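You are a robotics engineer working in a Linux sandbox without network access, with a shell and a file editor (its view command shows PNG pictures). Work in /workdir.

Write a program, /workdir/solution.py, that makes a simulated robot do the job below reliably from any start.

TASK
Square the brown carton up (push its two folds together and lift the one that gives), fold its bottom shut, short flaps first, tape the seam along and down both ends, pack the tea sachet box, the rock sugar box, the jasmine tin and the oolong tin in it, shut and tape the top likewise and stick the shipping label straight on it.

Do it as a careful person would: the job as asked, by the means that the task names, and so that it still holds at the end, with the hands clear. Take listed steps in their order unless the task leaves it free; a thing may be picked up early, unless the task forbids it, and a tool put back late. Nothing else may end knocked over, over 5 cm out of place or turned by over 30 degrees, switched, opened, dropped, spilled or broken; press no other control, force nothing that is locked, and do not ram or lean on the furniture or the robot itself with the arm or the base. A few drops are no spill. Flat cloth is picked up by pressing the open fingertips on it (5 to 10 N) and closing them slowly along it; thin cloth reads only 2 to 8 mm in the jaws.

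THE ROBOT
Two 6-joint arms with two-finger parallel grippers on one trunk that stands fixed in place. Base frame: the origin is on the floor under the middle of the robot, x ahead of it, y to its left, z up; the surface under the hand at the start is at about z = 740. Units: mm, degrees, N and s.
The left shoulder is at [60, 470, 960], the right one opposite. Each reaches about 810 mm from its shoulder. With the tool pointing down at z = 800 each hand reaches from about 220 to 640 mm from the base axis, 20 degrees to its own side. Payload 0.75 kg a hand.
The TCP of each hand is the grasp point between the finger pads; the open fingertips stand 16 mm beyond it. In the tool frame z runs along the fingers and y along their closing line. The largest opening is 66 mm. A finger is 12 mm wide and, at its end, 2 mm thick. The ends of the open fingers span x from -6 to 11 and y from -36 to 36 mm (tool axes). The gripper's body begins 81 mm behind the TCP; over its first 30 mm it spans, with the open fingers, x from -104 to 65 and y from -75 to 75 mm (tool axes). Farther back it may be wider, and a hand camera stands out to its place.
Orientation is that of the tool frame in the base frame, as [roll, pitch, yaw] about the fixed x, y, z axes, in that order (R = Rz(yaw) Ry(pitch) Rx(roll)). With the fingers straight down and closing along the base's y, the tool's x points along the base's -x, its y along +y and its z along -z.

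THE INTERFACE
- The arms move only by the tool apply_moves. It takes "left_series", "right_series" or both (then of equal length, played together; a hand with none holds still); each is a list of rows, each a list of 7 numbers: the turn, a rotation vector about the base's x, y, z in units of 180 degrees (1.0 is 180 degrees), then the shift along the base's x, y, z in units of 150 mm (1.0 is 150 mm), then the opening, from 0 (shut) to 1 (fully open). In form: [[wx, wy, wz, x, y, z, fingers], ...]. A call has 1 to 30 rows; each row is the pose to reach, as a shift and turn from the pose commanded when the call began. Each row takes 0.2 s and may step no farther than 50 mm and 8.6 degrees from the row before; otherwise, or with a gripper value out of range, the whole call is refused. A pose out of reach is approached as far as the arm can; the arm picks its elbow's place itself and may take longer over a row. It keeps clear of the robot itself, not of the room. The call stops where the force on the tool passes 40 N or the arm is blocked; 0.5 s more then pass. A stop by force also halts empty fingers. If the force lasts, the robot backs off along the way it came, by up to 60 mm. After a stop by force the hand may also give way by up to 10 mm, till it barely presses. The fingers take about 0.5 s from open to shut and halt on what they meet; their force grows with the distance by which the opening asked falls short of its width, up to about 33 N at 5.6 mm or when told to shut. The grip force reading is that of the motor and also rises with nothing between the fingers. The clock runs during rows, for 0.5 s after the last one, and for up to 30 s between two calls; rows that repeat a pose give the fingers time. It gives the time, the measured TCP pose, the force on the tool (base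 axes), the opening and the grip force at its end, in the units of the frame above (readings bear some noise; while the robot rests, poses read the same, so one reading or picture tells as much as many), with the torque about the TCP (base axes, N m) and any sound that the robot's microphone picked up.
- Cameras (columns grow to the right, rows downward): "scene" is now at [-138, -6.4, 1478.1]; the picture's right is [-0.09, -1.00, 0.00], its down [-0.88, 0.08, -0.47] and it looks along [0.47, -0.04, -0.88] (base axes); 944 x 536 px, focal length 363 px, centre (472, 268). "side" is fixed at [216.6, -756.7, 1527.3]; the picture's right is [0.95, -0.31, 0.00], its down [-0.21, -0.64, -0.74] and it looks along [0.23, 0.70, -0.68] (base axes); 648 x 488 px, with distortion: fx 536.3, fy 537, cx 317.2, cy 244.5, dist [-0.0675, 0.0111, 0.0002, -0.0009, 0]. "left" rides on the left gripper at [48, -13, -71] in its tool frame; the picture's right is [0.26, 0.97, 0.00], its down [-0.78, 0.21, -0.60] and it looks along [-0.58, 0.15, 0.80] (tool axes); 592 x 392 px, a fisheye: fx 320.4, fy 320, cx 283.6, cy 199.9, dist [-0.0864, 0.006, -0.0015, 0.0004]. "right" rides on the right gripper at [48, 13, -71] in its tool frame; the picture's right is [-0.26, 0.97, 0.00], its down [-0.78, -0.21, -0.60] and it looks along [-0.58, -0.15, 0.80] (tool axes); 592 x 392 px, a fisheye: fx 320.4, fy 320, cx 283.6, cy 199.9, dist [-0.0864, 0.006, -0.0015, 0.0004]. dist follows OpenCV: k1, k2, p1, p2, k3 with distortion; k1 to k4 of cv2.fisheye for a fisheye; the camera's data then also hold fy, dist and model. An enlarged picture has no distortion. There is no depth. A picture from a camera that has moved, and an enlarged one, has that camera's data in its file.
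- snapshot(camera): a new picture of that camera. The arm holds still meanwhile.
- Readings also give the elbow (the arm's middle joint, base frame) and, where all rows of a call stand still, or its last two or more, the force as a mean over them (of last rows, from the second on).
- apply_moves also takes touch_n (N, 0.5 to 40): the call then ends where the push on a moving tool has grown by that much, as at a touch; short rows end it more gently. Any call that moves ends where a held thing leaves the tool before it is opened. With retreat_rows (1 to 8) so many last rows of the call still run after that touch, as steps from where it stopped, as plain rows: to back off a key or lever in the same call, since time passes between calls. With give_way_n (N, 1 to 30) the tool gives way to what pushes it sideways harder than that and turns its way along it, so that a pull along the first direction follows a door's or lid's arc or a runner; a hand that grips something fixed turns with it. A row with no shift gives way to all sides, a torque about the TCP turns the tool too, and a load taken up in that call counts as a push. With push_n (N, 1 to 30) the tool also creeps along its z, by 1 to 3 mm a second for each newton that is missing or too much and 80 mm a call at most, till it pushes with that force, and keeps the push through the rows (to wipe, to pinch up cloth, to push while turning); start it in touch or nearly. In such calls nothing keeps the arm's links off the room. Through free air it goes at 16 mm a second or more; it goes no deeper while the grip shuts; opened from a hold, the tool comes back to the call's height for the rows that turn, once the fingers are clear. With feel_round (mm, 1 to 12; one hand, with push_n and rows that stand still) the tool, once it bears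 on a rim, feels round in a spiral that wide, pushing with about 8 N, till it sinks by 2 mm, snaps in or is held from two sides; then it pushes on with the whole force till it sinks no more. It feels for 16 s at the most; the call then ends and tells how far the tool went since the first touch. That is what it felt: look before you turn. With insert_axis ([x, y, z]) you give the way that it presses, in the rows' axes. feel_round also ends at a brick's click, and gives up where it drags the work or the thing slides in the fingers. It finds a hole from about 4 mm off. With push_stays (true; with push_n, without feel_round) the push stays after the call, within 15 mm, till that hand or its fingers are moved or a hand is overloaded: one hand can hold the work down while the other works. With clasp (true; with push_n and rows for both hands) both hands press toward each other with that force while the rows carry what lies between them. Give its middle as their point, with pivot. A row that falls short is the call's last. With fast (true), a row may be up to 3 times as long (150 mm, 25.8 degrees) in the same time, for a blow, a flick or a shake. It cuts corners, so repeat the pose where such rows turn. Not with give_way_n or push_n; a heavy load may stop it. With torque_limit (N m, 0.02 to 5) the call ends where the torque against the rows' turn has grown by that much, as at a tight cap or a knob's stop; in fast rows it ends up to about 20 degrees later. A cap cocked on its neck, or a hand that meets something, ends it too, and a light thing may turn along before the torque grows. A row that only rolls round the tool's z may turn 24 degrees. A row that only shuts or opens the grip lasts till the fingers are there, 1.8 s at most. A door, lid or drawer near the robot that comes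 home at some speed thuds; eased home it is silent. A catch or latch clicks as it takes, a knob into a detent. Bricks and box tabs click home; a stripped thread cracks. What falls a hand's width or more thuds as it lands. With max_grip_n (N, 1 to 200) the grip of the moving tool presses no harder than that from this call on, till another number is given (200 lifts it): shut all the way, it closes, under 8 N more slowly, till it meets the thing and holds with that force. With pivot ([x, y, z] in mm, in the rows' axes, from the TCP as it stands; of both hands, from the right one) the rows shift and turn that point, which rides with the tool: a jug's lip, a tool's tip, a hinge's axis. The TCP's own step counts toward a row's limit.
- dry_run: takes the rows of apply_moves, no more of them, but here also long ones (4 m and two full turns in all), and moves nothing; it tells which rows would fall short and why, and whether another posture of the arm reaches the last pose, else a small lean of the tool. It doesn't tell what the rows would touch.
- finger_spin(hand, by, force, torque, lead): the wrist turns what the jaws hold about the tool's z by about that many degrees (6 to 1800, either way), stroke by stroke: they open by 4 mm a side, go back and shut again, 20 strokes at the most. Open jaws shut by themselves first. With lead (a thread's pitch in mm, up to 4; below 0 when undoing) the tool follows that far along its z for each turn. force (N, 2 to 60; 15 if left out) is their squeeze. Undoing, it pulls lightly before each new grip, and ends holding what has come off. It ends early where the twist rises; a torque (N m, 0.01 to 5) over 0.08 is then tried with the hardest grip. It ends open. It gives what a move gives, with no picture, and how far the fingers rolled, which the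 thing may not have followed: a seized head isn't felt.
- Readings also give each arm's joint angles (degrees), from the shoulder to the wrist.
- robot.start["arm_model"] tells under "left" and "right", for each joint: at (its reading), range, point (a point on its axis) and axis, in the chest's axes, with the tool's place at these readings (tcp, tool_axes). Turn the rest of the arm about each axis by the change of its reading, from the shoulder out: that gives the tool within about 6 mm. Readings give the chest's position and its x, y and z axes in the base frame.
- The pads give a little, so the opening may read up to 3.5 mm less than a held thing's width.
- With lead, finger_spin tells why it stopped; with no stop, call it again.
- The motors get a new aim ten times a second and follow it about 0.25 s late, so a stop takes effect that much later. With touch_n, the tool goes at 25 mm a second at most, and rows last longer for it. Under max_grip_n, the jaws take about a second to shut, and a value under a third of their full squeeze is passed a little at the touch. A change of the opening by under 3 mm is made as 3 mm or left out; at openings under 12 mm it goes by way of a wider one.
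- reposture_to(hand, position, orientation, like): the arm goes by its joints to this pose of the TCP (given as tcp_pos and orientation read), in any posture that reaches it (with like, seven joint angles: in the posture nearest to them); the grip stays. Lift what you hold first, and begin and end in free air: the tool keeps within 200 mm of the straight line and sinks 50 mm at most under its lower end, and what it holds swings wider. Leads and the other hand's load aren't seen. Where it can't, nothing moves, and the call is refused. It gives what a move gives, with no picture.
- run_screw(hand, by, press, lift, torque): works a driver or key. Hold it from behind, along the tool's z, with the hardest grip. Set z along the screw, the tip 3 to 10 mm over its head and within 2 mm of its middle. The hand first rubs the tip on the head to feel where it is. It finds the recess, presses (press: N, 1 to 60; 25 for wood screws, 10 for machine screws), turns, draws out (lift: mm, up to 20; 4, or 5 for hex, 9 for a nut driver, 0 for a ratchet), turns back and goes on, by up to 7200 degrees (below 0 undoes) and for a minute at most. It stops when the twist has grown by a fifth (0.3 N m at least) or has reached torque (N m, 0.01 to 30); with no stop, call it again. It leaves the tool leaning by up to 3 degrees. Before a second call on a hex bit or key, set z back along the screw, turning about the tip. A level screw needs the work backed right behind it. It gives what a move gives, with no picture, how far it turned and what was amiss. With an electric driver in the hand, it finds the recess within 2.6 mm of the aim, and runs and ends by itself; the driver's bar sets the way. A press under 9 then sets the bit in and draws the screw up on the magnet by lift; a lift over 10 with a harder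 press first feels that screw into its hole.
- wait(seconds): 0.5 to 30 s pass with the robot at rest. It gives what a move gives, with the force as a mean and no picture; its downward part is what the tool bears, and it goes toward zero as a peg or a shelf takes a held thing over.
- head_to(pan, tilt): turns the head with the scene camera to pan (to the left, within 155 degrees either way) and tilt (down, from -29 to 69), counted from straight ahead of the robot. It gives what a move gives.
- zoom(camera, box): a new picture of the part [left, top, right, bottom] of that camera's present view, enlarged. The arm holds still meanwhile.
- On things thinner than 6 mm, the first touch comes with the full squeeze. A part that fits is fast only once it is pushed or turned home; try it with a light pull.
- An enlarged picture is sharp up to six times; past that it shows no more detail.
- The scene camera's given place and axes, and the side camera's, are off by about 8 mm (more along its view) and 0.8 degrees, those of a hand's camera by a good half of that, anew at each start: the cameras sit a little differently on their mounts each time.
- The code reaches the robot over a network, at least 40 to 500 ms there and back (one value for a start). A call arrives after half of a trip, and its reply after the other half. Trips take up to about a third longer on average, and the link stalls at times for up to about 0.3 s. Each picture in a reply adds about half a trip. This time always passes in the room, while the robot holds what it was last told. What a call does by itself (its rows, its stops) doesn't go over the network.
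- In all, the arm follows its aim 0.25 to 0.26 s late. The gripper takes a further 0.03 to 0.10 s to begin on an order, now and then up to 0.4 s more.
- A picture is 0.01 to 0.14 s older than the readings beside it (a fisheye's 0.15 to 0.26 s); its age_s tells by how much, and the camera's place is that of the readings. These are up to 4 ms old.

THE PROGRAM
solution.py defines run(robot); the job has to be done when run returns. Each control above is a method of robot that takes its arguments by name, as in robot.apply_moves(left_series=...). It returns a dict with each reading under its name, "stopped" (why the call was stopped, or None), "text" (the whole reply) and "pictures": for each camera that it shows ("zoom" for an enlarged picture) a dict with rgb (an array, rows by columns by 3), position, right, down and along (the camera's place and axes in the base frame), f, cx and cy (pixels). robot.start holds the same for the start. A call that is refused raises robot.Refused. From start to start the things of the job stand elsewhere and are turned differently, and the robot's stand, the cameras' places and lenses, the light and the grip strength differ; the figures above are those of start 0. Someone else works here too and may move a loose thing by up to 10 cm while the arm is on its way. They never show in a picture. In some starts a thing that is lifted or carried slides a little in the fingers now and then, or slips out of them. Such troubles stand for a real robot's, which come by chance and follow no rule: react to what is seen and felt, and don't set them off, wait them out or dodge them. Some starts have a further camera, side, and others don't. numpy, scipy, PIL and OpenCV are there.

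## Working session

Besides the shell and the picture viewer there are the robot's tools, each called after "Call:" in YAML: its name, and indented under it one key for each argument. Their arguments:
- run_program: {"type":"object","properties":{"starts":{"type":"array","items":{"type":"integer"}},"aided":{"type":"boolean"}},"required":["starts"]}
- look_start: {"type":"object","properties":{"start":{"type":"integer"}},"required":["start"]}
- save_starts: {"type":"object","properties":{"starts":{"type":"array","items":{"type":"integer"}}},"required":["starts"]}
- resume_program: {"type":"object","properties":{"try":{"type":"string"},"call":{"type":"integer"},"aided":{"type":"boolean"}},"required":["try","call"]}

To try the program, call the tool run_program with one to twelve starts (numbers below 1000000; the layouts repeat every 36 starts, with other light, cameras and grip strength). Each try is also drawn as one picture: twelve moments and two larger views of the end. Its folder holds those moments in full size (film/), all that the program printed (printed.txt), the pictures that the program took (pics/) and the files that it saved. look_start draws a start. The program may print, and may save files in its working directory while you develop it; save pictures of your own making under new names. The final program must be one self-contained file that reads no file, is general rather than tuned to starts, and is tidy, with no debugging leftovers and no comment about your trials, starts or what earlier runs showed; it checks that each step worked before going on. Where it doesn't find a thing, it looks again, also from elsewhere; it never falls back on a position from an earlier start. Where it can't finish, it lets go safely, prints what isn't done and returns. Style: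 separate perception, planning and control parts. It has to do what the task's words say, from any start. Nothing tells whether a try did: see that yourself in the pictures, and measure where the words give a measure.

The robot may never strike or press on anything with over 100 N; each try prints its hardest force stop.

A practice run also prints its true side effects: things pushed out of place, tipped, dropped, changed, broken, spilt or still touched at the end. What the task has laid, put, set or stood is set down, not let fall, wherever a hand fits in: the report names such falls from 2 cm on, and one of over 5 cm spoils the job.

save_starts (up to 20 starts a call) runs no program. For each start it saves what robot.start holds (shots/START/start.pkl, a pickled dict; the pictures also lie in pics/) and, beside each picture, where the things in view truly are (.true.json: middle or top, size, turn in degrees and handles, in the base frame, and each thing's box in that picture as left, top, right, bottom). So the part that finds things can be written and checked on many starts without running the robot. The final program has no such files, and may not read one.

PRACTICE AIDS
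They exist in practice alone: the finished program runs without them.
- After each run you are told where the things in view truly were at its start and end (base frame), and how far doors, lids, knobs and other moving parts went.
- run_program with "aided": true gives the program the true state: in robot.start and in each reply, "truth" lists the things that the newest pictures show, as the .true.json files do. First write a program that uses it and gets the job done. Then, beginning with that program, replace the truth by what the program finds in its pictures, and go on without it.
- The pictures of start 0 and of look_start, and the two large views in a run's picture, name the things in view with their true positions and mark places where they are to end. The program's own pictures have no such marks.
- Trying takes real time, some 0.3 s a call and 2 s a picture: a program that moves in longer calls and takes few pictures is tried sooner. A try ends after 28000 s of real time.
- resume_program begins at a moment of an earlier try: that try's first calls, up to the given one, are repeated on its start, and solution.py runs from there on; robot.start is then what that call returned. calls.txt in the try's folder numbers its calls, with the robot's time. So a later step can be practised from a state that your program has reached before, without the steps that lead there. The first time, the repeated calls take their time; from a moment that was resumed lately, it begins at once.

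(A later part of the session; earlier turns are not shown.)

Call:
run_program:
  starts: [5,7,8,9,10,12,16,17,4,22,35,34]
  aided: true

```text
start 5: the program ran to its end; ended at 2212 s after 814 calls; force stops 0; side effects: parcel gun is still touched; parcel gun does not stay where it was left; picture: runs/103_start5/film.png
truly, at the start (base frame, mm): brown carton middle [380.0, 45.0, 742.0], turned -90.0 degrees; tea sachet box middle [346.0, 427.0, 761.0], turned 17.0 degrees; brown carton inside top [335.0, 45.0, 818.0], turned -90.0 degrees; rock sugar box middle [562.0, 319.0, 758.0], turned -14.0 degrees; jasmine tin middle [309.0, 283.0, 761.0], turned -109.0 degrees; oolong tin middle [415.0, 312.0, 761.0], turned -56.0 degrees; shipping label middle [535.0, -300.0, 815.0], turned -90.0 degrees; brown carton back wall middle [380.0, -105.0, 751.0], turned to 178.0 degrees (shut 90.0, open 0.0); brown carton back bottom flap middle [291.0, -105.0, 751.0], turned to 0.0 degrees (shut 90.0, open 0.0); brown carton right bottom flap middle [295.0, -140.0, 744.0], turned to -0.0 degrees (shut 90.0, open 0.0); brown carton back top flap middle [469.0, -105.0, 751.0], turned to 0.0 degrees (shut 90.0, open 0.0); brown carton front bottom flap middle [291.0, 45.0, 742.0], turned to 0.0 degrees (shut 90.0, open 0.0); brown carton left wall middle [380.0, 80.0, 748.0], turned to 2.0 degrees (shut 90.0, open 0.0); brown carton left bottom flap middle [295.0, 80.0, 748.0], turned to 0.0 degrees (shut 90.0, open 0.0); brown carton front top flap middle [469.0, 45.0, 742.0], turned to 0.0 degrees (shut 90.0, open 0.0); brown carton left top flap middle [465.0, 80.0, 748.0], turned to 0.0 degrees (shut 90.0, open 0.0)
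truly, at the end (base frame, mm): brown carton middle [422.0, 75.0, 792.0], turned -43.0 degrees; tea sachet box middle [432.0, -38.0, 768.0], turned -130.0 degrees; brown carton inside top [370.0, 18.0, 748.0], turned -43.0 degrees; rock sugar box middle [318.0, 69.0, 765.0], turned 42.0 degrees; jasmine tin middle [354.0, -16.0, 764.0], turned -150.0 degrees; oolong tin middle [387.0, 34.0, 764.0], turned 72.0 degrees; shipping label middle [535.0, -300.0, 815.0], turned -90.0 degrees; brown carton front top flap middle [396.0, 47.0, 843.0], turned to 90.3 degrees (shut 90.0, open 0.0); red tape gun middle [225.0, 156.0, 930.0], turned -52.0 degrees; brown carton right top flap middle [425.0, -34.0, 839.0], turned to 90.0 degrees (shut 90.0, open 0.0); brown carton back top flap middle [347.0, -13.0, 843.0], turned to 90.1 degrees (shut 90.0, open 0.0); brown carton left top flap middle [319.0, 68.0, 839.0], turned to 90.0 degrees (shut 90.0, open 0.0); brown carton front bottom flap middle [396.0, 47.0, 742.0], turned to 90.0 degrees (shut 90.0, open 0.0); brown carton right wall middle [454.0, -60.0, 792.0], turned to 88.1 degrees (shut 90.0, open 0.0); brown carton right bottom flap middle [425.0, -34.0, 745.0], turned to 89.7 degrees (shut 90.0, open 0.0); brown carton left wall middle [290.0, 93.0, 792.0], turned to 88.1 degrees (shut 90.0, open 0.0)
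truly, parts that move: brown carton back wall turns from 90 (shut) to 0 (open) degrees: 178 at the start, 45 to 178 on the way, 91.9 at the end; brown carton back bottom flap turns from 90 (shut) to 0 (open) degrees: 0 at the start, -1.8 to 90.4 on the way, 90.1 at the end; brown carton right bottom flap turns from 90 (shut) to 0 (open) degrees: -0 at the start, -0 to 154.1 on the way, 89.7 at the end; brown carton back top flap turns from 90 (shut) to 0 (open) degrees: 0 at the start, -45.2 to 90.3 on the way, 90.1 at the end; brown carton front bottom flap turns from 90 (shut) to 0 (open) degrees: 0 at the start, -0.4 to 90.5 on the way, 90 at the end; brown carton left wall turns from 90 (shut) to 0 (open) degrees: 2 at the start, 2 to 135 on the way, 88.1 at the end; brown carton left bottom flap turns from 90 (shut) to 0 (open) degrees: 0 at the start, 0 to 158.4 on the way, 89.7 at the end; brown carton front top flap turns from 90 (shut) to 0 (open) degrees: 0 at the start, -46.9 to 90.3 on the way, 90.3 at the end

start 7: the program ran to its end; ended at 1502 s after 508 calls; force stops 0; side effects: none; picture: runs/103_start7/film.png
truly, at the start (base frame, mm): tea sachet box middle [557.0, 168.0, 761.0], turned 93.0 degrees; brown carton inside top [335.0, -5.0, 818.0], turned -90.0 degrees; rock sugar box middle [588.0, -75.0, 758.0], turned 78.0 degrees; jasmine tin middle [383.0, 215.0, 761.0], turned 167.0 degrees; oolong tin middle [598.0, 291.0, 761.0], turned -2.0 degrees; shipping label middle [535.0, -350.0, 815.0], turned -90.0 degrees; brown carton back wall middle [380.0, -155.0, 751.0], turned to 178.0 degrees (shut 90.0, open 0.0); brown carton back bottom flap middle [291.0, -155.0, 751.0], turned to 0.0 degrees (shut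 90.0, open 0.0); brown carton right bottom flap middle [295.0, -190.0, 744.0], turned to -0.0 degrees (shut 90.0, open 0.0); brown carton right wall middle [380.0, -190.0, 744.0], turned to 2.0 degrees (shut 90.0, open 0.0); brown carton front bottom flap middle [291.0, -5.0, 742.0], turned to 0.0 degrees (shut 90.0, open 0.0); brown carton left bottom flap middle [295.0, 30.0, 748.0], turned to 0.0 degrees (shut 90.0, open 0.0); brown carton left wall middle [380.0, 30.0, 748.0], turned to 2.0 degrees (shut 90.0, open 0.0); brown carton back top flap middle [469.0, -155.0, 751.0], turned to 0.0 degrees (shut 90.0, open 0.0); brown carton right top flap middle [465.0, -190.0, 744.0], turned to -0.0 degrees (shut 90.0, open 0.0); brown carton front top flap middle [469.0, -5.0, 742.0], turned to 0.0 degrees (shut 90.0, open 0.0)
truly, at the end (base frame, mm): tea sachet box middle [557.0, 168.0, 761.0], turned 93.0 degrees; brown carton inside top [335.0, -5.0, 818.0], turned -90.0 degrees; rock sugar box middle [588.0, -75.0, 758.0], turned 78.0 degrees; jasmine tin middle [383.0, 215.0, 761.0], turned 167.0 degrees; oolong tin middle [598.0, 291.0, 761.0], turned -2.0 degrees; shipping label middle [535.0, -350.0, 815.0], turned -90.0 degrees; red tape gun middle [414.0, -491.0, 769.0], turned 10.0 degrees
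truly, parts that move: brown carton back wall turns from 90 (shut) to 0 (open) degrees: 178 at the start, 178 to 178 on the way, 178 at the end; brown carton back bottom flap turns from 90 (shut) to 0 (open) degrees: 0 at the start, 0 to 0 on the way, 0 at the end; brown carton right bottom flap turns from 90 (shut) to 0 (open) degrees: -0 at the start, -0 to -0 on the way, -0 at the end; brown carton right wall turns from 90 (shut) to 0 (open) degrees: 2 at the start, 2 to 2 on the way, 2 at the end; brown carton front bottom flap turns from 90 (shut) to 0 (open) degrees: 0 at the start, 0 to 0 on the way, 0 at the end; brown carton left bottom flap turns from 90 (shut) to 0 (open) degrees: 0 at the start, 0 to 0 on the way, 0 at the end; brown carton left wall turns from 90 (shut) to 0 (open) degrees: 2 at the start, 2 to 2 on the way, 2 at the end; brown carton back top flap turns from 90 (shut) to 0 (open) degrees: 0 at the start, 0 to 0 on the way, 0 at the end

start 8: the program ran to its end; ended at 1540 s after 505 calls; force stops 0; side effects: none; picture: runs/103_start8/film.png
truly, at the start (base frame, mm): brown carton middle [357.0, -56.0, 742.0], turned -80.0 degrees; tea sachet box middle [413.0, 154.0, 761.0], turned -75.0 degrees; brown carton inside top [313.0, -64.0, 818.0], turned -80.0 degrees; rock sugar box middle [558.0, 341.0, 758.0], turned 72.0 degrees; jasmine tin middle [437.0, 304.0, 761.0], turned 81.0 degrees; oolong tin middle [544.0, 98.0, 761.0], turned -128.0 degrees; shipping label middle [559.0, -382.0, 815.0], turned -85.0 degrees; brown carton left wall middle [351.0, -22.0, 748.0], turned to 2.0 degrees (shut 90.0, open 0.0); brown carton front bottom flap middle [269.0, -71.0, 742.0], turned to 0.0 degrees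 (shut 90.0, open 0.0); brown carton left bottom flap middle [267.0, -36.0, 748.0], turned to 0.0 degrees (shut 90.0, open 0.0); brown carton back wall middle [382.0, -204.0, 751.0], turned to 178.0 degrees (shut 90.0, open 0.0); brown carton back bottom flap middle [294.0, -219.0, 751.0], turned to 0.0 degrees (shut 90.0, open 0.0); brown carton front top flap middle [445.0, -42.0, 742.0], turned to 0.0 degrees (shut 90.0, open 0.0); brown carton left top flap middle [435.0, -8.0, 748.0], turned to 0.0 degrees (shut 90.0, open 0.0); brown carton back top flap middle [470.0, -189.0, 751.0], turned to 0.0 degrees (shut 90.0, open 0.0); label feeder middle [585.0, -379.0, 777.0], turned -85.0 degrees
truly, at the end (base frame, mm): brown carton middle [357.0, -56.0, 742.0], turned -80.0 degrees; tea sachet box middle [413.0, 154.0, 761.0], turned -75.0 degrees; brown carton inside top [313.0, -64.0, 818.0], turned -80.0 degrees; rock sugar box middle [558.0, 341.0, 758.0], turned 72.0 degrees; jasmine tin middle [437.0, 304.0, 761.0], turned 81.0 degrees; oolong tin middle [544.0, 98.0, 761.0], turned -128.0 degrees; shipping label middle [559.0, -382.0, 815.0], turned -85.0 degrees
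truly, parts that move: brown carton left wall turns from 90 (shut) to 0 (open) degrees: 2 at the start, 2 to 2 on the way, 2 at the end; brown carton front bottom flap turns from 90 (shut) to 0 (open) degrees: 0 at the start, 0 to 0 on the way, 0 at the end; brown carton left bottom flap turns from 90 (shut) to 0 (open) degrees: 0 at the start, 0 to 0 on the way, 0 at the end; brown carton back wall turns from 90 (shut) to 0 (open) degrees: 178 at the start, 178 to 178 on the way, 178 at the end; brown carton back bottom flap turns from 90 (shut) to 0 (open) degrees: 0 at the start, 0 to 0 on the way, 0 at the end; brown carton front top flap turns from 90 (shut) to 0 (open) degrees: 0 at the start, 0 to 0 on the way, 0 at the end; brown carton left top flap turns from 90 (shut) to 0 (open) degrees: 0 at the start, 0 to 0 on the way, 0 at the end; brown carton back top flap turns from 90 (shut) to 0 (open) degrees: 0 at the start, 0 to 0 on the way, 0 at the end

start 9: the program ran to its end; ended at 698 s after 300 calls; force stops 0; side effects: none; picture: runs/103_start9/film.png
truly, at the start (base frame, mm): brown carton middle [325.0, -9.0, 742.0], turned -89.0 degrees; tea sachet box middle [561.0, 299.0, 761.0], turned -81.0 degrees; brown carton inside top [280.0, -10.0, 818.0], turned -89.0 degrees; rock sugar box middle [580.0, 55.0, 758.0], turned -127.0 degrees; jasmine tin middle [373.0, 185.0, 761.0], turned -26.0 degrees; oolong tin middle [334.0, 305.0, 761.0], turned 37.0 degrees; shipping label middle [437.0, -340.0, 815.0], turned -88.0 degrees; brown carton left wall middle [324.0, 26.0, 748.0], turned to 2.0 degrees (shut 90.0, open 0.0); brown carton left bottom flap middle [239.0, 25.0, 748.0], turned to 0.0 degrees (shut 90.0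, open 0.0); brown carton front bottom flap middle [236.0, -11.0, 742.0], turned to 0.0 degrees (shut 90.0, open 0.0); brown carton back wall middle [327.0, -159.0, 751.0], turned to 178.0 degrees (shut 90.0, open 0.0); brown carton back bottom flap middle [238.0, -160.0, 751.0], turned to 0.0 degrees (shut 90.0, open 0.0); brown carton left top flap middle [409.0, 27.0, 748.0], turned to 0.0 degrees (shut 90.0, open 0.0); brown carton front top flap middle [414.0, -8.0, 742.0], turned to 0.0 degrees (shut 90.0, open 0.0); brown carton back top flap middle [416.0, -158.0, 751.0], turned to 0.0 degrees (shut 90.0, open 0.0); label feeder middle [463.0, -339.0, 777.0], turned -88.0 degrees
truly, at the end (base frame, mm): brown carton middle [366.0, 177.0, 742.0], turned -90.0 degrees; tea sachet box middle [561.0, 299.0, 761.0], turned -81.0 degrees; brown carton inside top [321.0, 177.0, 818.0], turned -90.0 degrees; rock sugar box middle [508.0, 450.0, 758.0], turned -69.0 degrees; jasmine tin middle [342.0, 405.0, 761.0], turned -23.0 degrees; oolong tin middle [435.0, 404.0, 761.0], turned 57.0 degrees; shipping label middle [437.0, -340.0, 815.0], turned -88.0 degrees; brown carton left bottom flap middle [281.0, 245.0, 805.0], turned to 0.0 degrees (shut 90.0, open 0.0); red tape gun middle [424.0, -531.0, 769.0], turned 22.0 degrees; brown carton left wall middle [366.0, 245.0, 805.0], turned to 53.8 degrees (shut 90.0, open 0.0); label feeder middle [463.0, -339.0, 777.0], turned -88.0 degrees
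truly, parts that move: brown carton left wall turns from 90 (shut) to 0 (open) degrees: 2 at the start, 2 to 91.7 on the way, 53.8 at the end; brown carton left bottom flap turns from 90 (shut) to 0 (open) degrees: 0 at the start, 0 to 0 on the way, 0 at the end; brown carton front bottom flap turns from 90 (shut) to 0 (open) degrees: 0 at the start, 0 to 0.1 on the way, 0.1 at the end; brown carton back wall turns from 90 (shut) to 0 (open) degrees: 178 at the start, 88.3 to 178 on the way, 126.2 at the end; brown carton back bottom flap turns from 90 (shut) to 0 (open) degrees: 0 at the start, 0 to 0 on the way, 0 at the end; brown carton left top flap turns from 90 (shut) to 0 (open) degrees: 0 at the start, 0 to 0 on the way, 0 at the end; brown carton front top flap turns from 90 (shut) to 0 (open) degrees: 0 at the start, 0 to 0.1 on the way, 0.1 at the end; brown carton back top flap turns from 90 (shut) to 0 (open) degrees: 0 at the start, 0 to 0.1 on the way, 0.1 at the end

start 10: the program ran to its end; ended at 1789 s after 766 calls; force stops 0; side effects: parcel gun is still touched; picture: runs/103_start10/film.png
truly, at the start (base frame, mm): brown carton middle [408.0, -20.0, 742.0], turned -77.0 degrees; tea sachet box middle [370.0, 255.0, 761.0], turned 176.0 degrees; brown carton inside top [365.0, -30.0, 818.0], turned -77.0 degrees; rock sugar box middle [500.0, 242.0, 758.0], turned 88.0 degrees; jasmine tin middle [287.0, 141.0, 761.0], turned -172.0 degrees; oolong tin middle [574.0, 105.0, 761.0], turned 2.0 degrees; shipping label middle [640.0, -342.0, 815.0], turned -107.0 degrees; brown carton back bottom flap middle [357.0, -186.0, 751.0], turned to 0.0 degrees (shut 90.0, open 0.0); brown carton left wall middle [400.0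, 14.0, 748.0], turned to 2.0 degrees (shut 90.0, open 0.0); brown carton left top flap middle [483.0, 34.0, 748.0], turned to 0.0 degrees (shut 90.0, open 0.0); brown carton front bottom flap middle [322.0, -40.0, 742.0], turned to 0.0 degrees (shut 90.0, open 0.0); brown carton back wall middle [443.0, -166.0, 751.0], turned to 178.0 degrees (shut 90.0, open 0.0); brown carton left bottom flap middle [318.0, -5.0, 748.0], turned to 0.0 degrees (shut 90.0, open 0.0); brown carton right bottom flap middle [369.0, -220.0, 744.0], turned to -0.0 degrees (shut 90.0, open 0.0); brown carton right wall middle [451.0, -200.0, 744.0], turned to 2.0 degrees (shut 90.0, open 0.0); brown carton front top flap middle [495.0, 1.0, 742.0], turned to 0.0 degrees (shut 90.0, open 0.0)
truly, at the end (base frame, mm): brown carton middle [305.0, -75.0, 866.0], turned -37.0 degrees; tea sachet box middle [416.0, 407.0, 761.0], turned 175.0 degrees; brown carton inside top [350.0, -13.0, 911.0], turned -37.0 degrees; rock sugar box middle [500.0, 242.0, 758.0], turned 88.0 degrees; jasmine tin middle [298.0, 405.0, 761.0], turned -127.0 degrees; oolong tin middle [514.0, 343.0, 761.0], turned 8.0 degrees; shipping label middle [640.0, -342.0, 815.0], turned -107.0 degrees; red tape gun middle [218.0, 92.0, 1127.0], turned -33.0 degrees; brown carton back bottom flap middle [378.0, 14.0, 917.0], turned to 90.4 degrees (shut 90.0, open 0.0); brown carton back wall middle [401.0, 45.0, 866.0], turned to 92.3 degrees (shut 90.0, open 0.0); brown carton right bottom flap middle [413.0, -58.0, 912.0], turned to 92.3 degrees (shut 90.0, open 0.0); brown carton left bottom flap middle [293.0, 28.0, 911.0], turned to 93.5 degrees (shut 90.0, open 0.0); brown carton front bottom flap middle [327.0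, -44.0, 917.0], turned to 90.4 degrees (shut 90.0, open 0.0); brown carton right wall middle [443.0, -82.0, 866.0], turned to 87.7 degrees (shut 90.0, open 0.0); brown carton left wall middle [263.0, 52.0, 866.0], turned to 87.7 degrees (shut 90.0, open 0.0); brown carton back top flap middle [401.0, 45.0, 778.0], turned to 1.0 degrees (shut 90.0, open 0.0)
truly, parts that move: brown carton back bottom flap turns from 90 (shut) to 0 (open) degrees: 0 at the start, -1.5 to 90.4 on the way, 90.4 at the end; brown carton left wall turns from 90 (shut) to 0 (open) degrees: 2 at the start, 2 to 135.1 on the way, 87.7 at the end; brown carton left top flap turns from 90 (shut) to 0 (open) degrees: 0 at the start, 0 to 0 on the way, 0 at the end; brown carton front bottom flap turns from 90 (shut) to 0 (open) degrees: 0 at the start, 0 to 90.4 on the way, 90.4 at the end; brown carton back wall turns from 90 (shut) to 0 (open) degrees: 178 at the start, 45 to 178 on the way, 92.3 at the end; brown carton left bottom flap turns from 90 (shut) to 0 (open) degrees: 0 at the start, -1.1 to 159.3 on the way, 93.5 at the end; brown carton right bottom flap turns from 90 (shut) to 0 (open) degrees: -0 at the start, -0 to 152.6 on the way, 92.3 at the end; brown carton right wall turns from 90 (shut) to 0 (open) degrees: 2 at the start, 2 to 135.1 on the way, 87.7 at the end

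start 12: the program ran to its end; ended at 2427 s after 974 calls; force stops 0; side effects: none; picture: runs/103_start12/film.png
truly, at the start (base frame, mm): brown carton middle [445.0, 119.0, 742.0], turned -83.0 degrees; tea sachet box middle [510.0, 335.0, 761.0], turned -88.0 degrees; brown carton inside top [400.0, 114.0, 818.0], turned -83.0 degrees; rock sugar box middle [318.0, 355.0, 758.0], turned 117.0 degrees; jasmine tin middle [571.0, 468.0, 761.0], turned 97.0 degrees; oolong tin middle [313.0, 244.0, 761.0], turned -19.0 degrees; shipping label middle [700.0, -229.0, 815.0], turned -79.0 degrees; brown carton back bottom flap middle [373.0, -40.0, 751.0], turned to 0.0 degrees (shut 90.0, open 0.0); brown carton back wall middle [462.0, -30.0, 751.0], turned to 178.0 degrees (shut 90.0, open 0.0); brown carton front bottom flap middle [356.0, 109.0, 742.0], turned to 0.0 degrees (shut 90.0, open 0.0); brown carton left bottom flap middle [356.0, 144.0, 748.0], turned to 0.0 degrees (shut 90.0, open 0.0); brown carton back top flap middle [550.0, -20.0, 751.0], turned to 0.0 degrees (shut 90.0, open 0.0); brown carton left wall middle [441.0, 154.0, 748.0], turned to 2.0 degrees (shut 90.0, open 0.0); brown carton front top flap middle [533.0, 129.0, 742.0], turned to 0.0 degrees (shut 90.0, open 0.0); brown carton left top flap middle [525.0, 164.0, 748.0], turned to 0.0 degrees (shut 90.0, open 0.0)
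truly, at the end (base frame, mm): brown carton middle [409.0, 40.0, 792.0], turned -40.0 degrees; tea sachet box middle [415.0, -73.0, 768.0], turned 53.0 degrees; brown carton inside top [360.0, -19.0, 748.0], turned -40.0 degrees; rock sugar box middle [296.0, 29.0, 765.0], turned -135.0 degrees; jasmine tin middle [341.0, -47.0, 764.0], turned 61.0 degrees; oolong tin middle [374.0, 0.0, 764.0], turned 102.0 degrees; shipping label middle [328.0, -40.0, 845.0], turned 51.0 degrees; red tape gun middle [548.0, -398.0, 769.0], turned 16.0 degrees
truly, parts that move: brown carton back bottom flap turns from 90 (shut) to 0 (open) degrees: 0 at the start, -1.5 to 90.5 on the way, 90 at the end; brown carton back wall turns from 90 (shut) to 0 (open) degrees: 178 at the start, 45 to 178 on the way, 90.8 at the end; brown carton front bottom flap turns from 90 (shut) to 0 (open) degrees: 0 at the start, 0 to 90.5 on the way, 90 at the end; brown carton left bottom flap turns from 90 (shut) to 0 (open) degrees: 0 at the start, -0.6 to 157.5 on the way, 89.7 at the end; brown carton back top flap turns from 90 (shut) to 0 (open) degrees: 0 at the start, -42 to 90.3 on the way, 90.2 at the end; brown carton left wall turns from 90 (shut) to 0 (open) degrees: 2 at the start, 2 to 135 on the way, 89.2 at the end; brown carton front top flap turns from 90 (shut) to 0 (open) degrees: 0 at the start, -43.5 to 90.3 on the way, 90.1 at the end; brown carton left top flap turns from 90 (shut) to 0 (open) degrees: 0 at the start, -0.2 to 113.4 on the way, 89.9 at the end

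start 16: the program ran to its end; ended at 2561 s after 1042 calls; force stops 0; side effects: none; picture: runs/103_start16/film.png
truly, at the start (base frame, mm): brown carton middle [360.0, 23.0, 742.0], turned -73.0 degrees; tea sachet box middle [547.0, 124.0, 761.0], turned -87.0 degrees; brown carton inside top [317.0, 10.0, 818.0], turned -73.0 degrees; rock sugar box middle [593.0, 308.0, 758.0], turned -31.0 degrees; jasmine tin middle [587.0, 11.0, 761.0], turned -100.0 degrees; oolong tin middle [374.0, 285.0, 761.0], turned -137.0 degrees; shipping label middle [610.0, -308.0, 815.0], turned -89.0 degrees; brown carton back bottom flap middle [317.0, -146.0, 751.0], turned to 0.0 degrees (shut 90.0, open 0.0); brown carton back wall middle [402.0, -121.0, 751.0], turned to 178.0 degrees (shut 90.0, open 0.0); brown carton front bottom flap middle [275.0, -3.0, 742.0], turned to 0.0 degrees (shut 90.0, open 0.0); brown carton back top flap middle [488.0, -96.0, 751.0], turned to 0.0 degrees (shut 90.0, open 0.0); brown carton left bottom flap middle [268.0, 32.0, 748.0], turned to 0.0 degrees (shut 90.0, open 0.0); brown carton left wall middle [350.0, 56.0, 748.0], turned to 2.0 degrees (shut 90.0, open 0.0); brown carton front top flap middle [445.0, 48.0, 742.0], turned to 0.0 degrees (shut 90.0, open 0.0); brown carton left top flap middle [431.0, 80.0, 748.0], turned to 0.0 degrees (shut 90.0, open 0.0); label feeder middle [636.0, -307.0, 777.0], turned -89.0 degrees
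truly, at the end (base frame, mm): brown carton middle [399.0, 37.0, 792.0], turned -40.0 degrees; tea sachet box middle [408.0, -74.0, 768.0], turned 53.0 degrees; brown carton inside top [349.0, -21.0, 748.0], turned -40.0 degrees; rock sugar box middle [289.0, 28.0, 765.0], turned 46.0 degrees; jasmine tin middle [333.0, -52.0, 764.0], turned -159.0 degrees; oolong tin middle [365.0, 5.0, 764.0], turned 2.0 degrees; shipping label middle [320.0, -47.0, 845.0], turned 50.0 degrees; red tape gun middle [440.0, -531.0, 769.0], turned -2.0 degrees
truly, parts that move: brown carton back bottom flap turns from 90 (shut) to 0 (open) degrees: 0 at the start, -1.5 to 90.6 on the way, 90 at the end; brown carton back wall turns from 90 (shut) to 0 (open) degrees: 178 at the start, 45 to 178 on the way, 90.6 at the end; brown carton front bottom flap turns from 90 (shut) to 0 (open) degrees: 0 at the start, -0.8 to 90.5 on the way, 90 at the end; brown carton back top flap turns from 90 (shut) to 0 (open) degrees: 0 at the start, -46.8 to 90.3 on the way, 90.3 at the end; brown carton left bottom flap turns from 90 (shut) to 0 (open) degrees: 0 at the start, -0.2 to 158.2 on the way, 89.7 at the end; brown carton left wall turns from 90 (shut) to 0 (open) degrees: 2 at the start, 2 to 135 on the way, 89.4 at the end; brown carton front top flap turns from 90 (shut) to 0 (open) degrees: 0 at the start, -44.2 to 90.3 on the way, 90.1 at the end; brown carton left top flap turns from 90 (shut) to 0 (open) degrees: 0 at the start, -0.7 to 118 on the way, 90 at the end

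start 17: the program ran to its end; ended at 3359 s after 1334 calls; force stops 0; side effects: none; picture: runs/103_start17/film.png
truly, at the start (base frame, mm): brown carton middle [418.0, -48.0, 742.0], turned -89.0 degrees; tea sachet box middle [520.0, 297.0, 761.0], turned 93.0 degrees; brown carton inside top [374.0, -48.0, 818.0], turned -89.0 degrees; rock sugar box middle [642.0, 208.0, 758.0], turned 76.0 degrees; jasmine tin middle [320.0, 190.0, 761.0], turned 75.0 degrees; oolong tin middle [412.0, 216.0, 761.0], turned 61.0 degrees; shipping label middle [585.0, -350.0, 815.0], turned -90.0 degrees; brown carton front bottom flap middle [329.0, -48.0, 742.0], turned to 0.0 degrees (shut 90.0, open 0.0); brown carton back bottom flap middle [331.0, -198.0, 751.0], turned to 0.0 degrees (shut 90.0, open 0.0); brown carton left bottom flap middle [333.0, -13.0, 748.0], turned to 0.0 degrees (shut 90.0, open 0.0); brown carton back wall middle [420.0, -197.0, 751.0], turned to 178.0 degrees (shut 90.0, open 0.0); brown carton left wall middle [418.0, -12.0, 748.0], turned to 2.0 degrees (shut 90.0, open 0.0); brown carton right bottom flap middle [335.0, -233.0, 744.0], turned to -0.0 degrees (shut 90.0, open 0.0); brown carton right wall middle [420.0, -233.0, 744.0], turned to 2.0 degrees (shut 90.0, open 0.0); brown carton front top flap middle [507.0, -47.0, 742.0], turned to 0.0 degrees (shut 90.0, open 0.0); brown carton left top flap middle [503.0, -12.0, 748.0], turned to 0.0 degrees (shut 90.0, open 0.0)
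truly, at the end (base frame, mm): brown carton middle [413.0, 46.0, 792.0], turned -33.0 degrees; tea sachet box middle [435.0, -64.0, 768.0], turned -121.0 degrees; brown carton inside top [371.0, -19.0, 748.0], turned -33.0 degrees; rock sugar box middle [306.0, 26.0, 765.0], turned -128.0 degrees; jasmine tin middle [357.0, -50.0, 764.0], turned 23.0 degrees; oolong tin middle [383.0, 7.0, 764.0], turned -159.0 degrees; shipping label middle [347.0, -46.0, 845.0], turned 57.0 degrees; red tape gun middle [605.0, -449.0, 769.0], turned -171.0 degrees
truly, parts that move: brown carton front bottom flap turns from 90 (shut) to 0 (open) degrees: 0 at the start, -1.5 to 90.5 on the way, 90 at the end; brown carton back bottom flap turns from 90 (shut) to 0 (open) degrees: 0 at the start, -2.4 to 90.5 on the way, 90 at the end; brown carton left bottom flap turns from 90 (shut) to 0 (open) degrees: 0 at the start, -1.3 to 157.2 on the way, 89.7 at the end; brown carton back wall turns from 90 (shut) to 0 (open) degrees: 178 at the start, 45 to 178 on the way, 91.1 at the end; brown carton left wall turns from 90 (shut) to 0 (open) degrees: 2 at the start, 2 to 135 on the way, 88.9 at the end; brown carton right bottom flap turns from 90 (shut) to 0 (open) degrees: -0 at the start, -1 to 154.6 on the way, 89.7 at the end; brown carton right wall turns from 90 (shut) to 0 (open) degrees: 2 at the start, 2 to 135 on the way, 88.9 at the end; brown carton front top flap turns from 90 (shut) to 0 (open) degrees: 0 at the start, -42.6 to 90.3 on the way, 90.1 at the end

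start 4: the program ran to its end; ended at 2488 s after 1019 calls; force stops 0; side effects: none; picture: runs/103_start4/film.png
truly, at the start (base frame, mm): brown carton middle [360.0, 25.0, 742.0], turned -89.0 degrees; tea sachet box middle [623.0, 143.0, 761.0], turned -83.0 degrees; brown carton inside top [316.0, 24.0, 818.0], turned -89.0 degrees; rock sugar box middle [571.0, 311.0, 758.0], turned 105.0 degrees; jasmine tin middle [484.0, 193.0, 761.0], turned 46.0 degrees; oolong tin middle [406.0, 300.0, 761.0], turned -106.0 degrees; shipping label middle [635.0, -334.0, 815.0], turned -75.0 degrees; brown carton back wall middle [363.0, -125.0, 751.0], turned to 178.0 degrees (shut 90.0, open 0.0); brown carton back bottom flap middle [274.0, -126.0, 751.0], turned to 0.0 degrees (shut 90.0, open 0.0); brown carton back top flap middle [451.0, -124.0, 751.0], turned to 0.0 degrees (shut 90.0, open 0.0); brown carton front bottom flap middle [272.0, 23.0, 742.0], turned to 0.0 degrees (shut 90.0, open 0.0); brown carton left top flap middle [445.0, 61.0, 748.0], turned to 0.0 degrees (shut 90.0, open 0.0); brown carton left wall middle [360.0, 60.0, 748.0], turned to 2.0 degrees (shut 90.0, open 0.0); brown carton left bottom flap middle [275.0, 59.0, 748.0], turned to 0.0 degrees (shut 90.0, open 0.0); brown carton front top flap middle [449.0, 26.0, 742.0], turned to 0.0 degrees (shut 90.0, open 0.0)
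truly, at the end (base frame, mm): brown carton middle [404.0, 41.0, 792.0], turned -38.0 degrees; tea sachet box middle [422.0, -66.0, 768.0], turned -123.0 degrees; brown carton inside top [357.0, -20.0, 748.0], turned -38.0 degrees; rock sugar box middle [296.0, 27.0, 765.0], turned -131.0 degrees; jasmine tin middle [344.0, -50.0, 764.0], turned 11.0 degrees; oolong tin middle [372.0, 3.0, 764.0], turned 44.0 degrees; shipping label middle [330.0, -43.0, 845.0], turned 53.0 degrees; red tape gun middle [558.0, -521.0, 769.0], turned -9.0 degrees
truly, parts that move: brown carton back wall turns from 90 (shut) to 0 (open) degrees: 178 at the start, 45 to 178 on the way, 91.7 at the end; brown carton back bottom flap turns from 90 (shut) to 0 (open) degrees: 0 at the start, -1.5 to 90.4 on the way, 90 at the end; brown carton back top flap turns from 90 (shut) to 0 (open) degrees: 0 at the start, -61.5 to 90.3 on the way, 90.2 at the end; brown carton front bottom flap turns from 90 (shut) to 0 (open) degrees: 0 at the start, 0 to 90.4 on the way, 90 at the end; brown carton left top flap turns from 90 (shut) to 0 (open) degrees: 0 at the start, -1 to 120.7 on the way, 89.9 at the end; brown carton left wall turns from 90 (shut) to 0 (open) degrees: 2 at the start, 2 to 135 on the way, 88.3 at the end; brown carton left bottom flap turns from 90 (shut) to 0 (open) degrees: 0 at the start, -1.6 to 157.1 on the way, 89.7 at the end; brown carton front top flap turns from 90 (shut) to 0 (open) degrees: 0 at the start, -42.4 to 90.3 on the way, 90.1 at the end

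start 22: the program ran to its end; ended at 2772 s after 1104 calls; force stops 2, the hardest at 46 N; side effects: none; picture: runs/103_start22/film.png
truly, at the start (base frame, mm): brown carton middle [400.0, 128.0, 742.0], turned -87.0 degrees; tea sachet box middle [471.0, 497.0, 761.0], turned 12.0 degrees; brown carton inside top [355.0, 126.0, 818.0], turned -87.0 degrees; rock sugar box middle [344.0, 314.0, 758.0], turned 93.0 degrees; jasmine tin middle [594.0, 100.0, 761.0], turned -137.0 degrees; oolong tin middle [336.0, 518.0, 761.0], turned -95.0 degrees; shipping label middle [656.0, -204.0, 815.0], turned -103.0 degrees; brown carton back bottom flap middle [319.0, -26.0, 751.0], turned to 0.0 degrees (shut 90.0, open 0.0); brown carton right bottom flap middle [325.0, -61.0, 744.0], turned to -0.0 degrees (shut 90.0, open 0.0); brown carton back wall middle [408.0, -21.0, 751.0], turned to 178.0 degrees (shut 90.0, open 0.0); brown carton front bottom flap middle [311.0, 124.0, 742.0], turned to 0.0 degrees (shut 90.0, open 0.0); brown carton right wall middle [410.0, -57.0, 744.0], turned to 2.0 degrees (shut 90.0, open 0.0); brown carton left bottom flap middle [313.0, 159.0, 748.0], turned to 0.0 degrees (shut 90.0, open 0.0); brown carton left wall middle [398.0, 163.0, 748.0], turned to 2.0 degrees (shut 90.0, open 0.0); brown carton back top flap middle [496.0, -17.0, 751.0], turned to 0.0 degrees (shut 90.0, open 0.0); brown carton right top flap middle [494.0, -52.0, 744.0], turned to -0.0 degrees (shut 90.0, open 0.0)
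truly, at the end (base frame, mm): brown carton middle [389.0, 15.0, 792.0], turned -42.0 degrees; tea sachet box middle [395.0, -100.0, 768.0], turned 52.0 degrees; brown carton inside top [338.0, -42.0, 748.0], turned -42.0 degrees; rock sugar box middle [281.0, 9.0, 765.0], turned -134.0 degrees; jasmine tin middle [320.0, -70.0, 764.0], turned 126.0 degrees; oolong tin middle [358.0, -16.0, 764.0], turned 64.0 degrees; shipping label middle [308.0, -64.0, 845.0], turned 49.0 degrees; red tape gun middle [500.0, -431.0, 769.0], turned 22.0 degrees
truly, parts that move: brown carton back bottom flap turns from 90 (shut) to 0 (open) degrees: 0 at the start, -1.5 to 90.5 on the way, 90 at the end; brown carton right bottom flap turns from 90 (shut) to 0 (open) degrees: -0 at the start, -2.1 to 153.1 on the way, 89.7 at the end; brown carton back wall turns from 90 (shut) to 0 (open) degrees: 178 at the start, 45 to 178 on the way, 92.2 at the end; brown carton front bottom flap turns from 90 (shut) to 0 (open) degrees: 0 at the start, 0 to 90.4 on the way, 90 at the end; brown carton right wall turns from 90 (shut) to 0 (open) degrees: 2 at the start, 2 to 135 on the way, 87.8 at the end; brown carton left bottom flap turns from 90 (shut) to 0 (open) degrees: 0 at the start, -2.3 to 157.9 on the way, 89.7 at the end; brown carton left wall turns from 90 (shut) to 0 (open) degrees: 2 at the start, 2 to 135 on the way, 87.8 at the end; brown carton back top flap turns from 90 (shut) to 0 (open) degrees: 0 at the start, -48.3 to 90.3 on the way, 90.3 at the end

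start 35: the program ran to its end; ended at 1977 s after 683 calls; force stops 0; side effects: none; picture: runs/103_start35/film.png
truly, at the start (base frame, mm): brown carton middle [336.0, 74.0, 742.0], turned -109.0 degrees; tea sachet box middle [529.0, 123.0, 761.0], turned -59.0 degrees; brown carton inside top [293.0, 88.0, 818.0], turned -109.0 degrees; rock sugar box middle [515.0, 330.0, 758.0], turned -100.0 degrees; jasmine tin middle [296.0, 281.0, 761.0], turned -36.0 degrees; oolong tin middle [374.0, 459.0, 761.0], turned 113.0 degrees; shipping label middle [555.0, -220.0, 815.0], turned -105.0 degrees; brown carton back wall middle [288.0, -68.0, 751.0], turned to 178.0 degrees (shut 90.0, open 0.0); brown carton back bottom flap middle [204.0, -40.0, 751.0], turned to 0.0 degrees (shut 90.0, open 0.0); brown carton back top flap middle [372.0, -96.0, 751.0], turned to 0.0 degrees (shut 90.0, open 0.0); brown carton left wall middle [347.0, 107.0, 748.0], turned to 2.0 degrees (shut 90.0, open 0.0); brown carton front bottom flap middle [251.0, 102.0, 742.0], turned to 0.0 degrees (shut 90.0, open 0.0); brown carton front top flap middle [420.0, 46.0, 742.0], turned to 0.0 degrees (shut 90.0, open 0.0); brown carton left bottom flap middle [266.0, 134.0, 748.0], turned to 0.0 degrees (shut 90.0, open 0.0); brown carton left top flap middle [427.0, 80.0, 748.0], turned to 0.0 degrees (shut 90.0, open 0.0); leaflet middle [746.0, 211.0, 873.0], turned -91.0 degrees
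truly, at the end (base frame, mm): brown carton middle [312.0, -80.0, 866.0], turned -33.0 degrees; tea sachet box middle [488.0, 483.0, 761.0], turned -61.0 degrees; brown carton inside top [354.0, -15.0, 911.0], turned -33.0 degrees; rock sugar box middle [515.0, 330.0, 758.0], turned -100.0 degrees; jasmine tin middle [427.0, 392.0, 761.0], turned -35.0 degrees; oolong tin middle [374.0, 459.0, 761.0], turned 113.0 degrees; shipping label middle [555.0, -220.0, 815.0], turned -105.0 degrees
truly, parts that move: brown carton back wall turns from 90 (shut) to 0 (open) degrees: 178 at the start, 45 to 178 on the way, 91.7 at the end; brown carton back bottom flap turns from 90 (shut) to 0 (open) degrees: 0 at the start, -1.6 to 90.4 on the way, 90.4 at the end; brown carton back top flap turns from 90 (shut) to 0 (open) degrees: 0 at the start, -1 to 1.8 on the way, 0.9 at the end; brown carton left wall turns from 90 (shut) to 0 (open) degrees: 2 at the start, 2 to 135 on the way, 88.3 at the end; brown carton front bottom flap turns from 90 (shut) to 0 (open) degrees: 0 at the start, -1.2 to 90.4 on the way, 90.3 at the end; brown carton front top flap turns from 90 (shut) to 0 (open) degrees: 0 at the start, -0.8 to 3.5 on the way, 1.1 at the end; brown carton left bottom flap turns from 90 (shut) to 0 (open) degrees: 0 at the start, -2.2 to 157.3 on the way, 92.8 at the end; brown carton left top flap turns from 90 (shut) to 0 (open) degrees: 0 at the start, 0 to 0 on the way, 0 at the end

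start 34: the program ran to its end; ended at 2668 s after 1021 calls; force stops 0; side effects: none; picture: runs/103_start34/film.png
truly, at the start (base frame, mm): brown carton middle [437.0, -92.0, 742.0], turned -65.0 degrees; tea sachet box middle [598.0, 114.0, 761.0], turned 116.0 degrees; brown carton inside top [397.0, -111.0, 818.0], turned -65.0 degrees; rock sugar box middle [542.0, 265.0, 758.0], turned 83.0 degrees; jasmine tin middle [363.0, 166.0, 761.0], turned -115.0 degrees; oolong tin middle [478.0, 107.0, 761.0], turned 171.0 degrees; shipping label middle [597.0, -367.0, 815.0], turned -115.0 degrees; brown carton left bottom flap middle [346.0, -96.0, 748.0], turned to 0.0 degrees (shut 90.0, open 0.0); brown carton front bottom flap middle [357.0, -129.0, 742.0], turned to 0.0 degrees (shut 90.0, open 0.0); brown carton left wall middle [423.0, -60.0, 748.0], turned to 2.0 degrees (shut 90.0, open 0.0); brown carton back bottom flap middle [420.0, -265.0, 751.0], turned to 0.0 degrees (shut 90.0, open 0.0); brown carton back wall middle [501.0, -228.0, 751.0], turned to 178.0 degrees (shut 90.0, open 0.0); brown carton right bottom flap middle [439.0, -295.0, 744.0], turned to -0.0 degrees (shut 90.0, open 0.0); brown carton left top flap middle [500.0, -24.0, 748.0], turned to 0.0 degrees (shut 90.0, open 0.0); brown carton front top flap middle [518.0, -54.0, 742.0], turned to 0.0 degrees (shut 90.0, open 0.0); brown carton back top flap middle [581.0, -190.0, 751.0], turned to 0.0 degrees (shut 90.0, open 0.0)
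truly, at the end (base frame, mm): brown carton middle [402.0, 43.0, 792.0], turned -35.0 degrees; tea sachet box middle [425.0, -66.0, 768.0], turned -122.0 degrees; brown carton inside top [358.0, -20.0, 748.0], turned -35.0 degrees; rock sugar box middle [299.0, 26.0, 765.0], turned -132.0 degrees; jasmine tin middle [345.0, -51.0, 764.0], turned -134.0 degrees; oolong tin middle [372.0, 4.0, 764.0], turned -63.0 degrees; shipping label middle [332.0, -44.0, 845.0], turned 55.0 degrees; red tape gun middle [504.0, -558.0, 769.0], turned -13.0 degrees
truly, parts that move: brown carton left bottom flap turns from 90 (shut) to 0 (open) degrees: 0 at the start, -0.1 to 157.9 on the way, 89.7 at the end; brown carton front bottom flap turns from 90 (shut) to 0 (open) degrees: 0 at the start, -0.4 to 90.5 on the way, 90 at the end; brown carton left wall turns from 90 (shut) to 0 (open) degrees: 2 at the start, 2 to 135 on the way, 88.3 at the end; brown carton back bottom flap turns from 90 (shut) to 0 (open) degrees: 0 at the start, -2 to 90.5 on the way, 90 at the end; brown carton back wall turns from 90 (shut) to 0 (open) degrees: 178 at the start, 45 to 178 on the way, 91.7 at the end; brown carton right bottom flap turns from 90 (shut) to 0 (open) degrees: -0 at the start, -1 to 153.7 on the way, 89.7 at the end; brown carton left top flap turns from 90 (shut) to 0 (open) degrees: 0 at the start, -0.2 to 119.1 on the way, 90 at the end; brown carton front top flap turns from 90 (shut) to 0 (open) degrees: 0 at the start, -41.8 to 90.3 on the way, 90.1 at the end
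```

```bash
cd /workdir; for s in 5 7 8 9 10 35; do echo "== $s"; grep -E "TROUBLE|GAVE|Error|slant" runs/103_start$s/log.txt | cut -c1-250 | head -12; done; tail -5 tmp/mock_all.txt; grep -c . tmp/mock_all.txt; grep FAIL tmp/mock_all.txt | head
```

```text
== 5
  [322] slant 150
  [768] slant 142
  [812] TROUBLE stopped in row 6 (right hand): the arm was blocked; the commanded pose is now the measured one @ persist:2193 tape:2742 run_tape:2781
GAVE UP tape the top stopped in row 7 (right hand): the arm was blocked; the commanded pose is now the measured one
== 7
  [125] TROUBLE the carton is not to be found @ persist:2193 survey:2074 locate:2113
  [251] TROUBLE the carton is not to be found @ persist:2193 survey:2074 locate:2113
  [377] TROUBLE the carton is not to be found @ persist:2193 survey:2074 locate:2113
  [503] TROUBLE the carton is not to be found @ persist:2193 survey:2074 locate:2113
GAVE UP look the table over the carton is not to be found
== 8
  [123] TROUBLE the label feeder is not to be found @ persist:2193 survey:2074 locate:2113
  [248] TROUBLE the label feeder is not to be found @ persist:2193 survey:2074 locate:2113
  [373] TROUBLE the label feeder is not to be found @ persist:2193 survey:2074 locate:2113
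  [500] TROUBLE the label feeder is not to be found @ persist:2193 survey:2074 locate:2113
GAVE UP look the table over the label feeder is not to be found
== 9
  [261] TROUBLE there is no room for the arms @ persist:2193 square_up:2327 nudge_back:2344 approach:2131
  [272] TROUBLE there is no room for the arms @ persist:2193 square_up:2327 nudge_back:2344 approach:2131
  [284] TROUBLE there is no room for the arms @ persist:2193 square_up:2327 nudge_back:2344 approach:2131
  [295] TROUBLE there is no room for the arms @ persist:2193 square_up:2327 nudge_back:2344 approach:2131
GAVE UP square the carton up there is no room for the arms
== 10
  [365] slant 150
  [449] TROUBLE the tape does not run along the seam and down both ends @ persist:2193 tape:2748
  [496] slant 150
  [518] TROUBLE the tape gun is off its track @ persist:2193 tape:2742 run_tape:2767 roll:2715
  [588] slant 150
  [672] TROUBLE the tape does not run along the seam and down both ends @ persist:2193 tape:2748
  [720] slant 150
  [762] TROUBLE the tape gun is off its track @ persist:2193 tape:2742 run_tape:2774 roll:2715
GAVE UP tape the bottom the tape gun is off its track
== 35
  [121] TROUBLE stopped in row 6 (left hand): the held thing left the tool; the commanded pose is now the measured o @ persist:2193 clear_table:2297 stow:2263
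  [143] TROUBLE a hand was held back @ persist:2193 clear_table:2297 stow:2261 pick_up:2243 check_arrival:2231
  [432] slant 142
  [483] TROUBLE stopped in row 17 (right hand): the held thing left the tool; the commanded pose is now the measured @ persist:2193 tape:2745 begin:2040 travel:2027
  [544] TROUBLE the tape gun is not to be found @ persist:2193 turn_over:2510 clear_table:2290 locate:2113
  [589] TROUBLE the tape gun is not to be found @ persist:2193 turn_over:2510 clear_table:2290 locate:2113
  [633] TROUBLE the tape gun is not to be found @ persist:2193 turn_over:2510 clear_table:2290 locate:2113
  [678] TROUBLE the tape gun is not to be found @ persist:2193 turn_over:2510 clear_table:2290 locate:2113
GAVE UP turn the carton upright the tape gun is not to be found
31 ok calls 600 rows 6879 cpu 77 shut_bottom/arms:-0 splay/arms:-8 shut_top/arms:-1  square(375,0,0)!0.5 stand_(350,-20,142) S150 turn_o(350,0,90) turn_o(350,0,85) slide splay(340,25,134) lead shut_t(370,-20,142) lead S142
32 ok calls 605 rows 7070 cpu 70 shut_bottom/arms:-0 splay/arms:-8 shut_top/arms:-1  square(360,0,0)!0.5 stand_(350,-20,142) S150 turn_o(350,0,78)!0.4 turn_o(350,-20,85)!0.4 slide splay(340,25,134) lead shut_t(370,-20,142) lead S150
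33 ok calls 582 rows 6681 cpu 62 shut_bottom/arms:-0 splay/arms:-8 shut_top/arms:-1  square(375,0,0)!0.5 stand_(350,-20,142) S150 turn_o(350,-20,90) turn_o(370,-20,85) slide splay(340,25,134) lead shut_t(370,-20,142) lead S150
34 ok calls 606 rows 7007 cpu 73 shut_bottom/arms:-0 splay/arms:-8 shut_top/arms:-1  square(375,0,0)!0.5 stand_(350,-20,142) S150 turn_o(350,-20,90) turn_o(350,-20,85) slide splay(340,25,134) lead shut_t(370,-20,142) lead S142
35 ok calls 605 rows 7137 cpu 69 shut_bottom/arms:-0 splay/arms:-8 shut_top/arms:-1  square(375,0,0)!0.5 stand_(350,-20,152) S142 turn_o(350,-20,90) turn_o(350,-20,85) slide splay(340,25,134) lead shut_t(370,0,152)!0.7 lead S142 label(310,40,142)!0.6 slide
36
```

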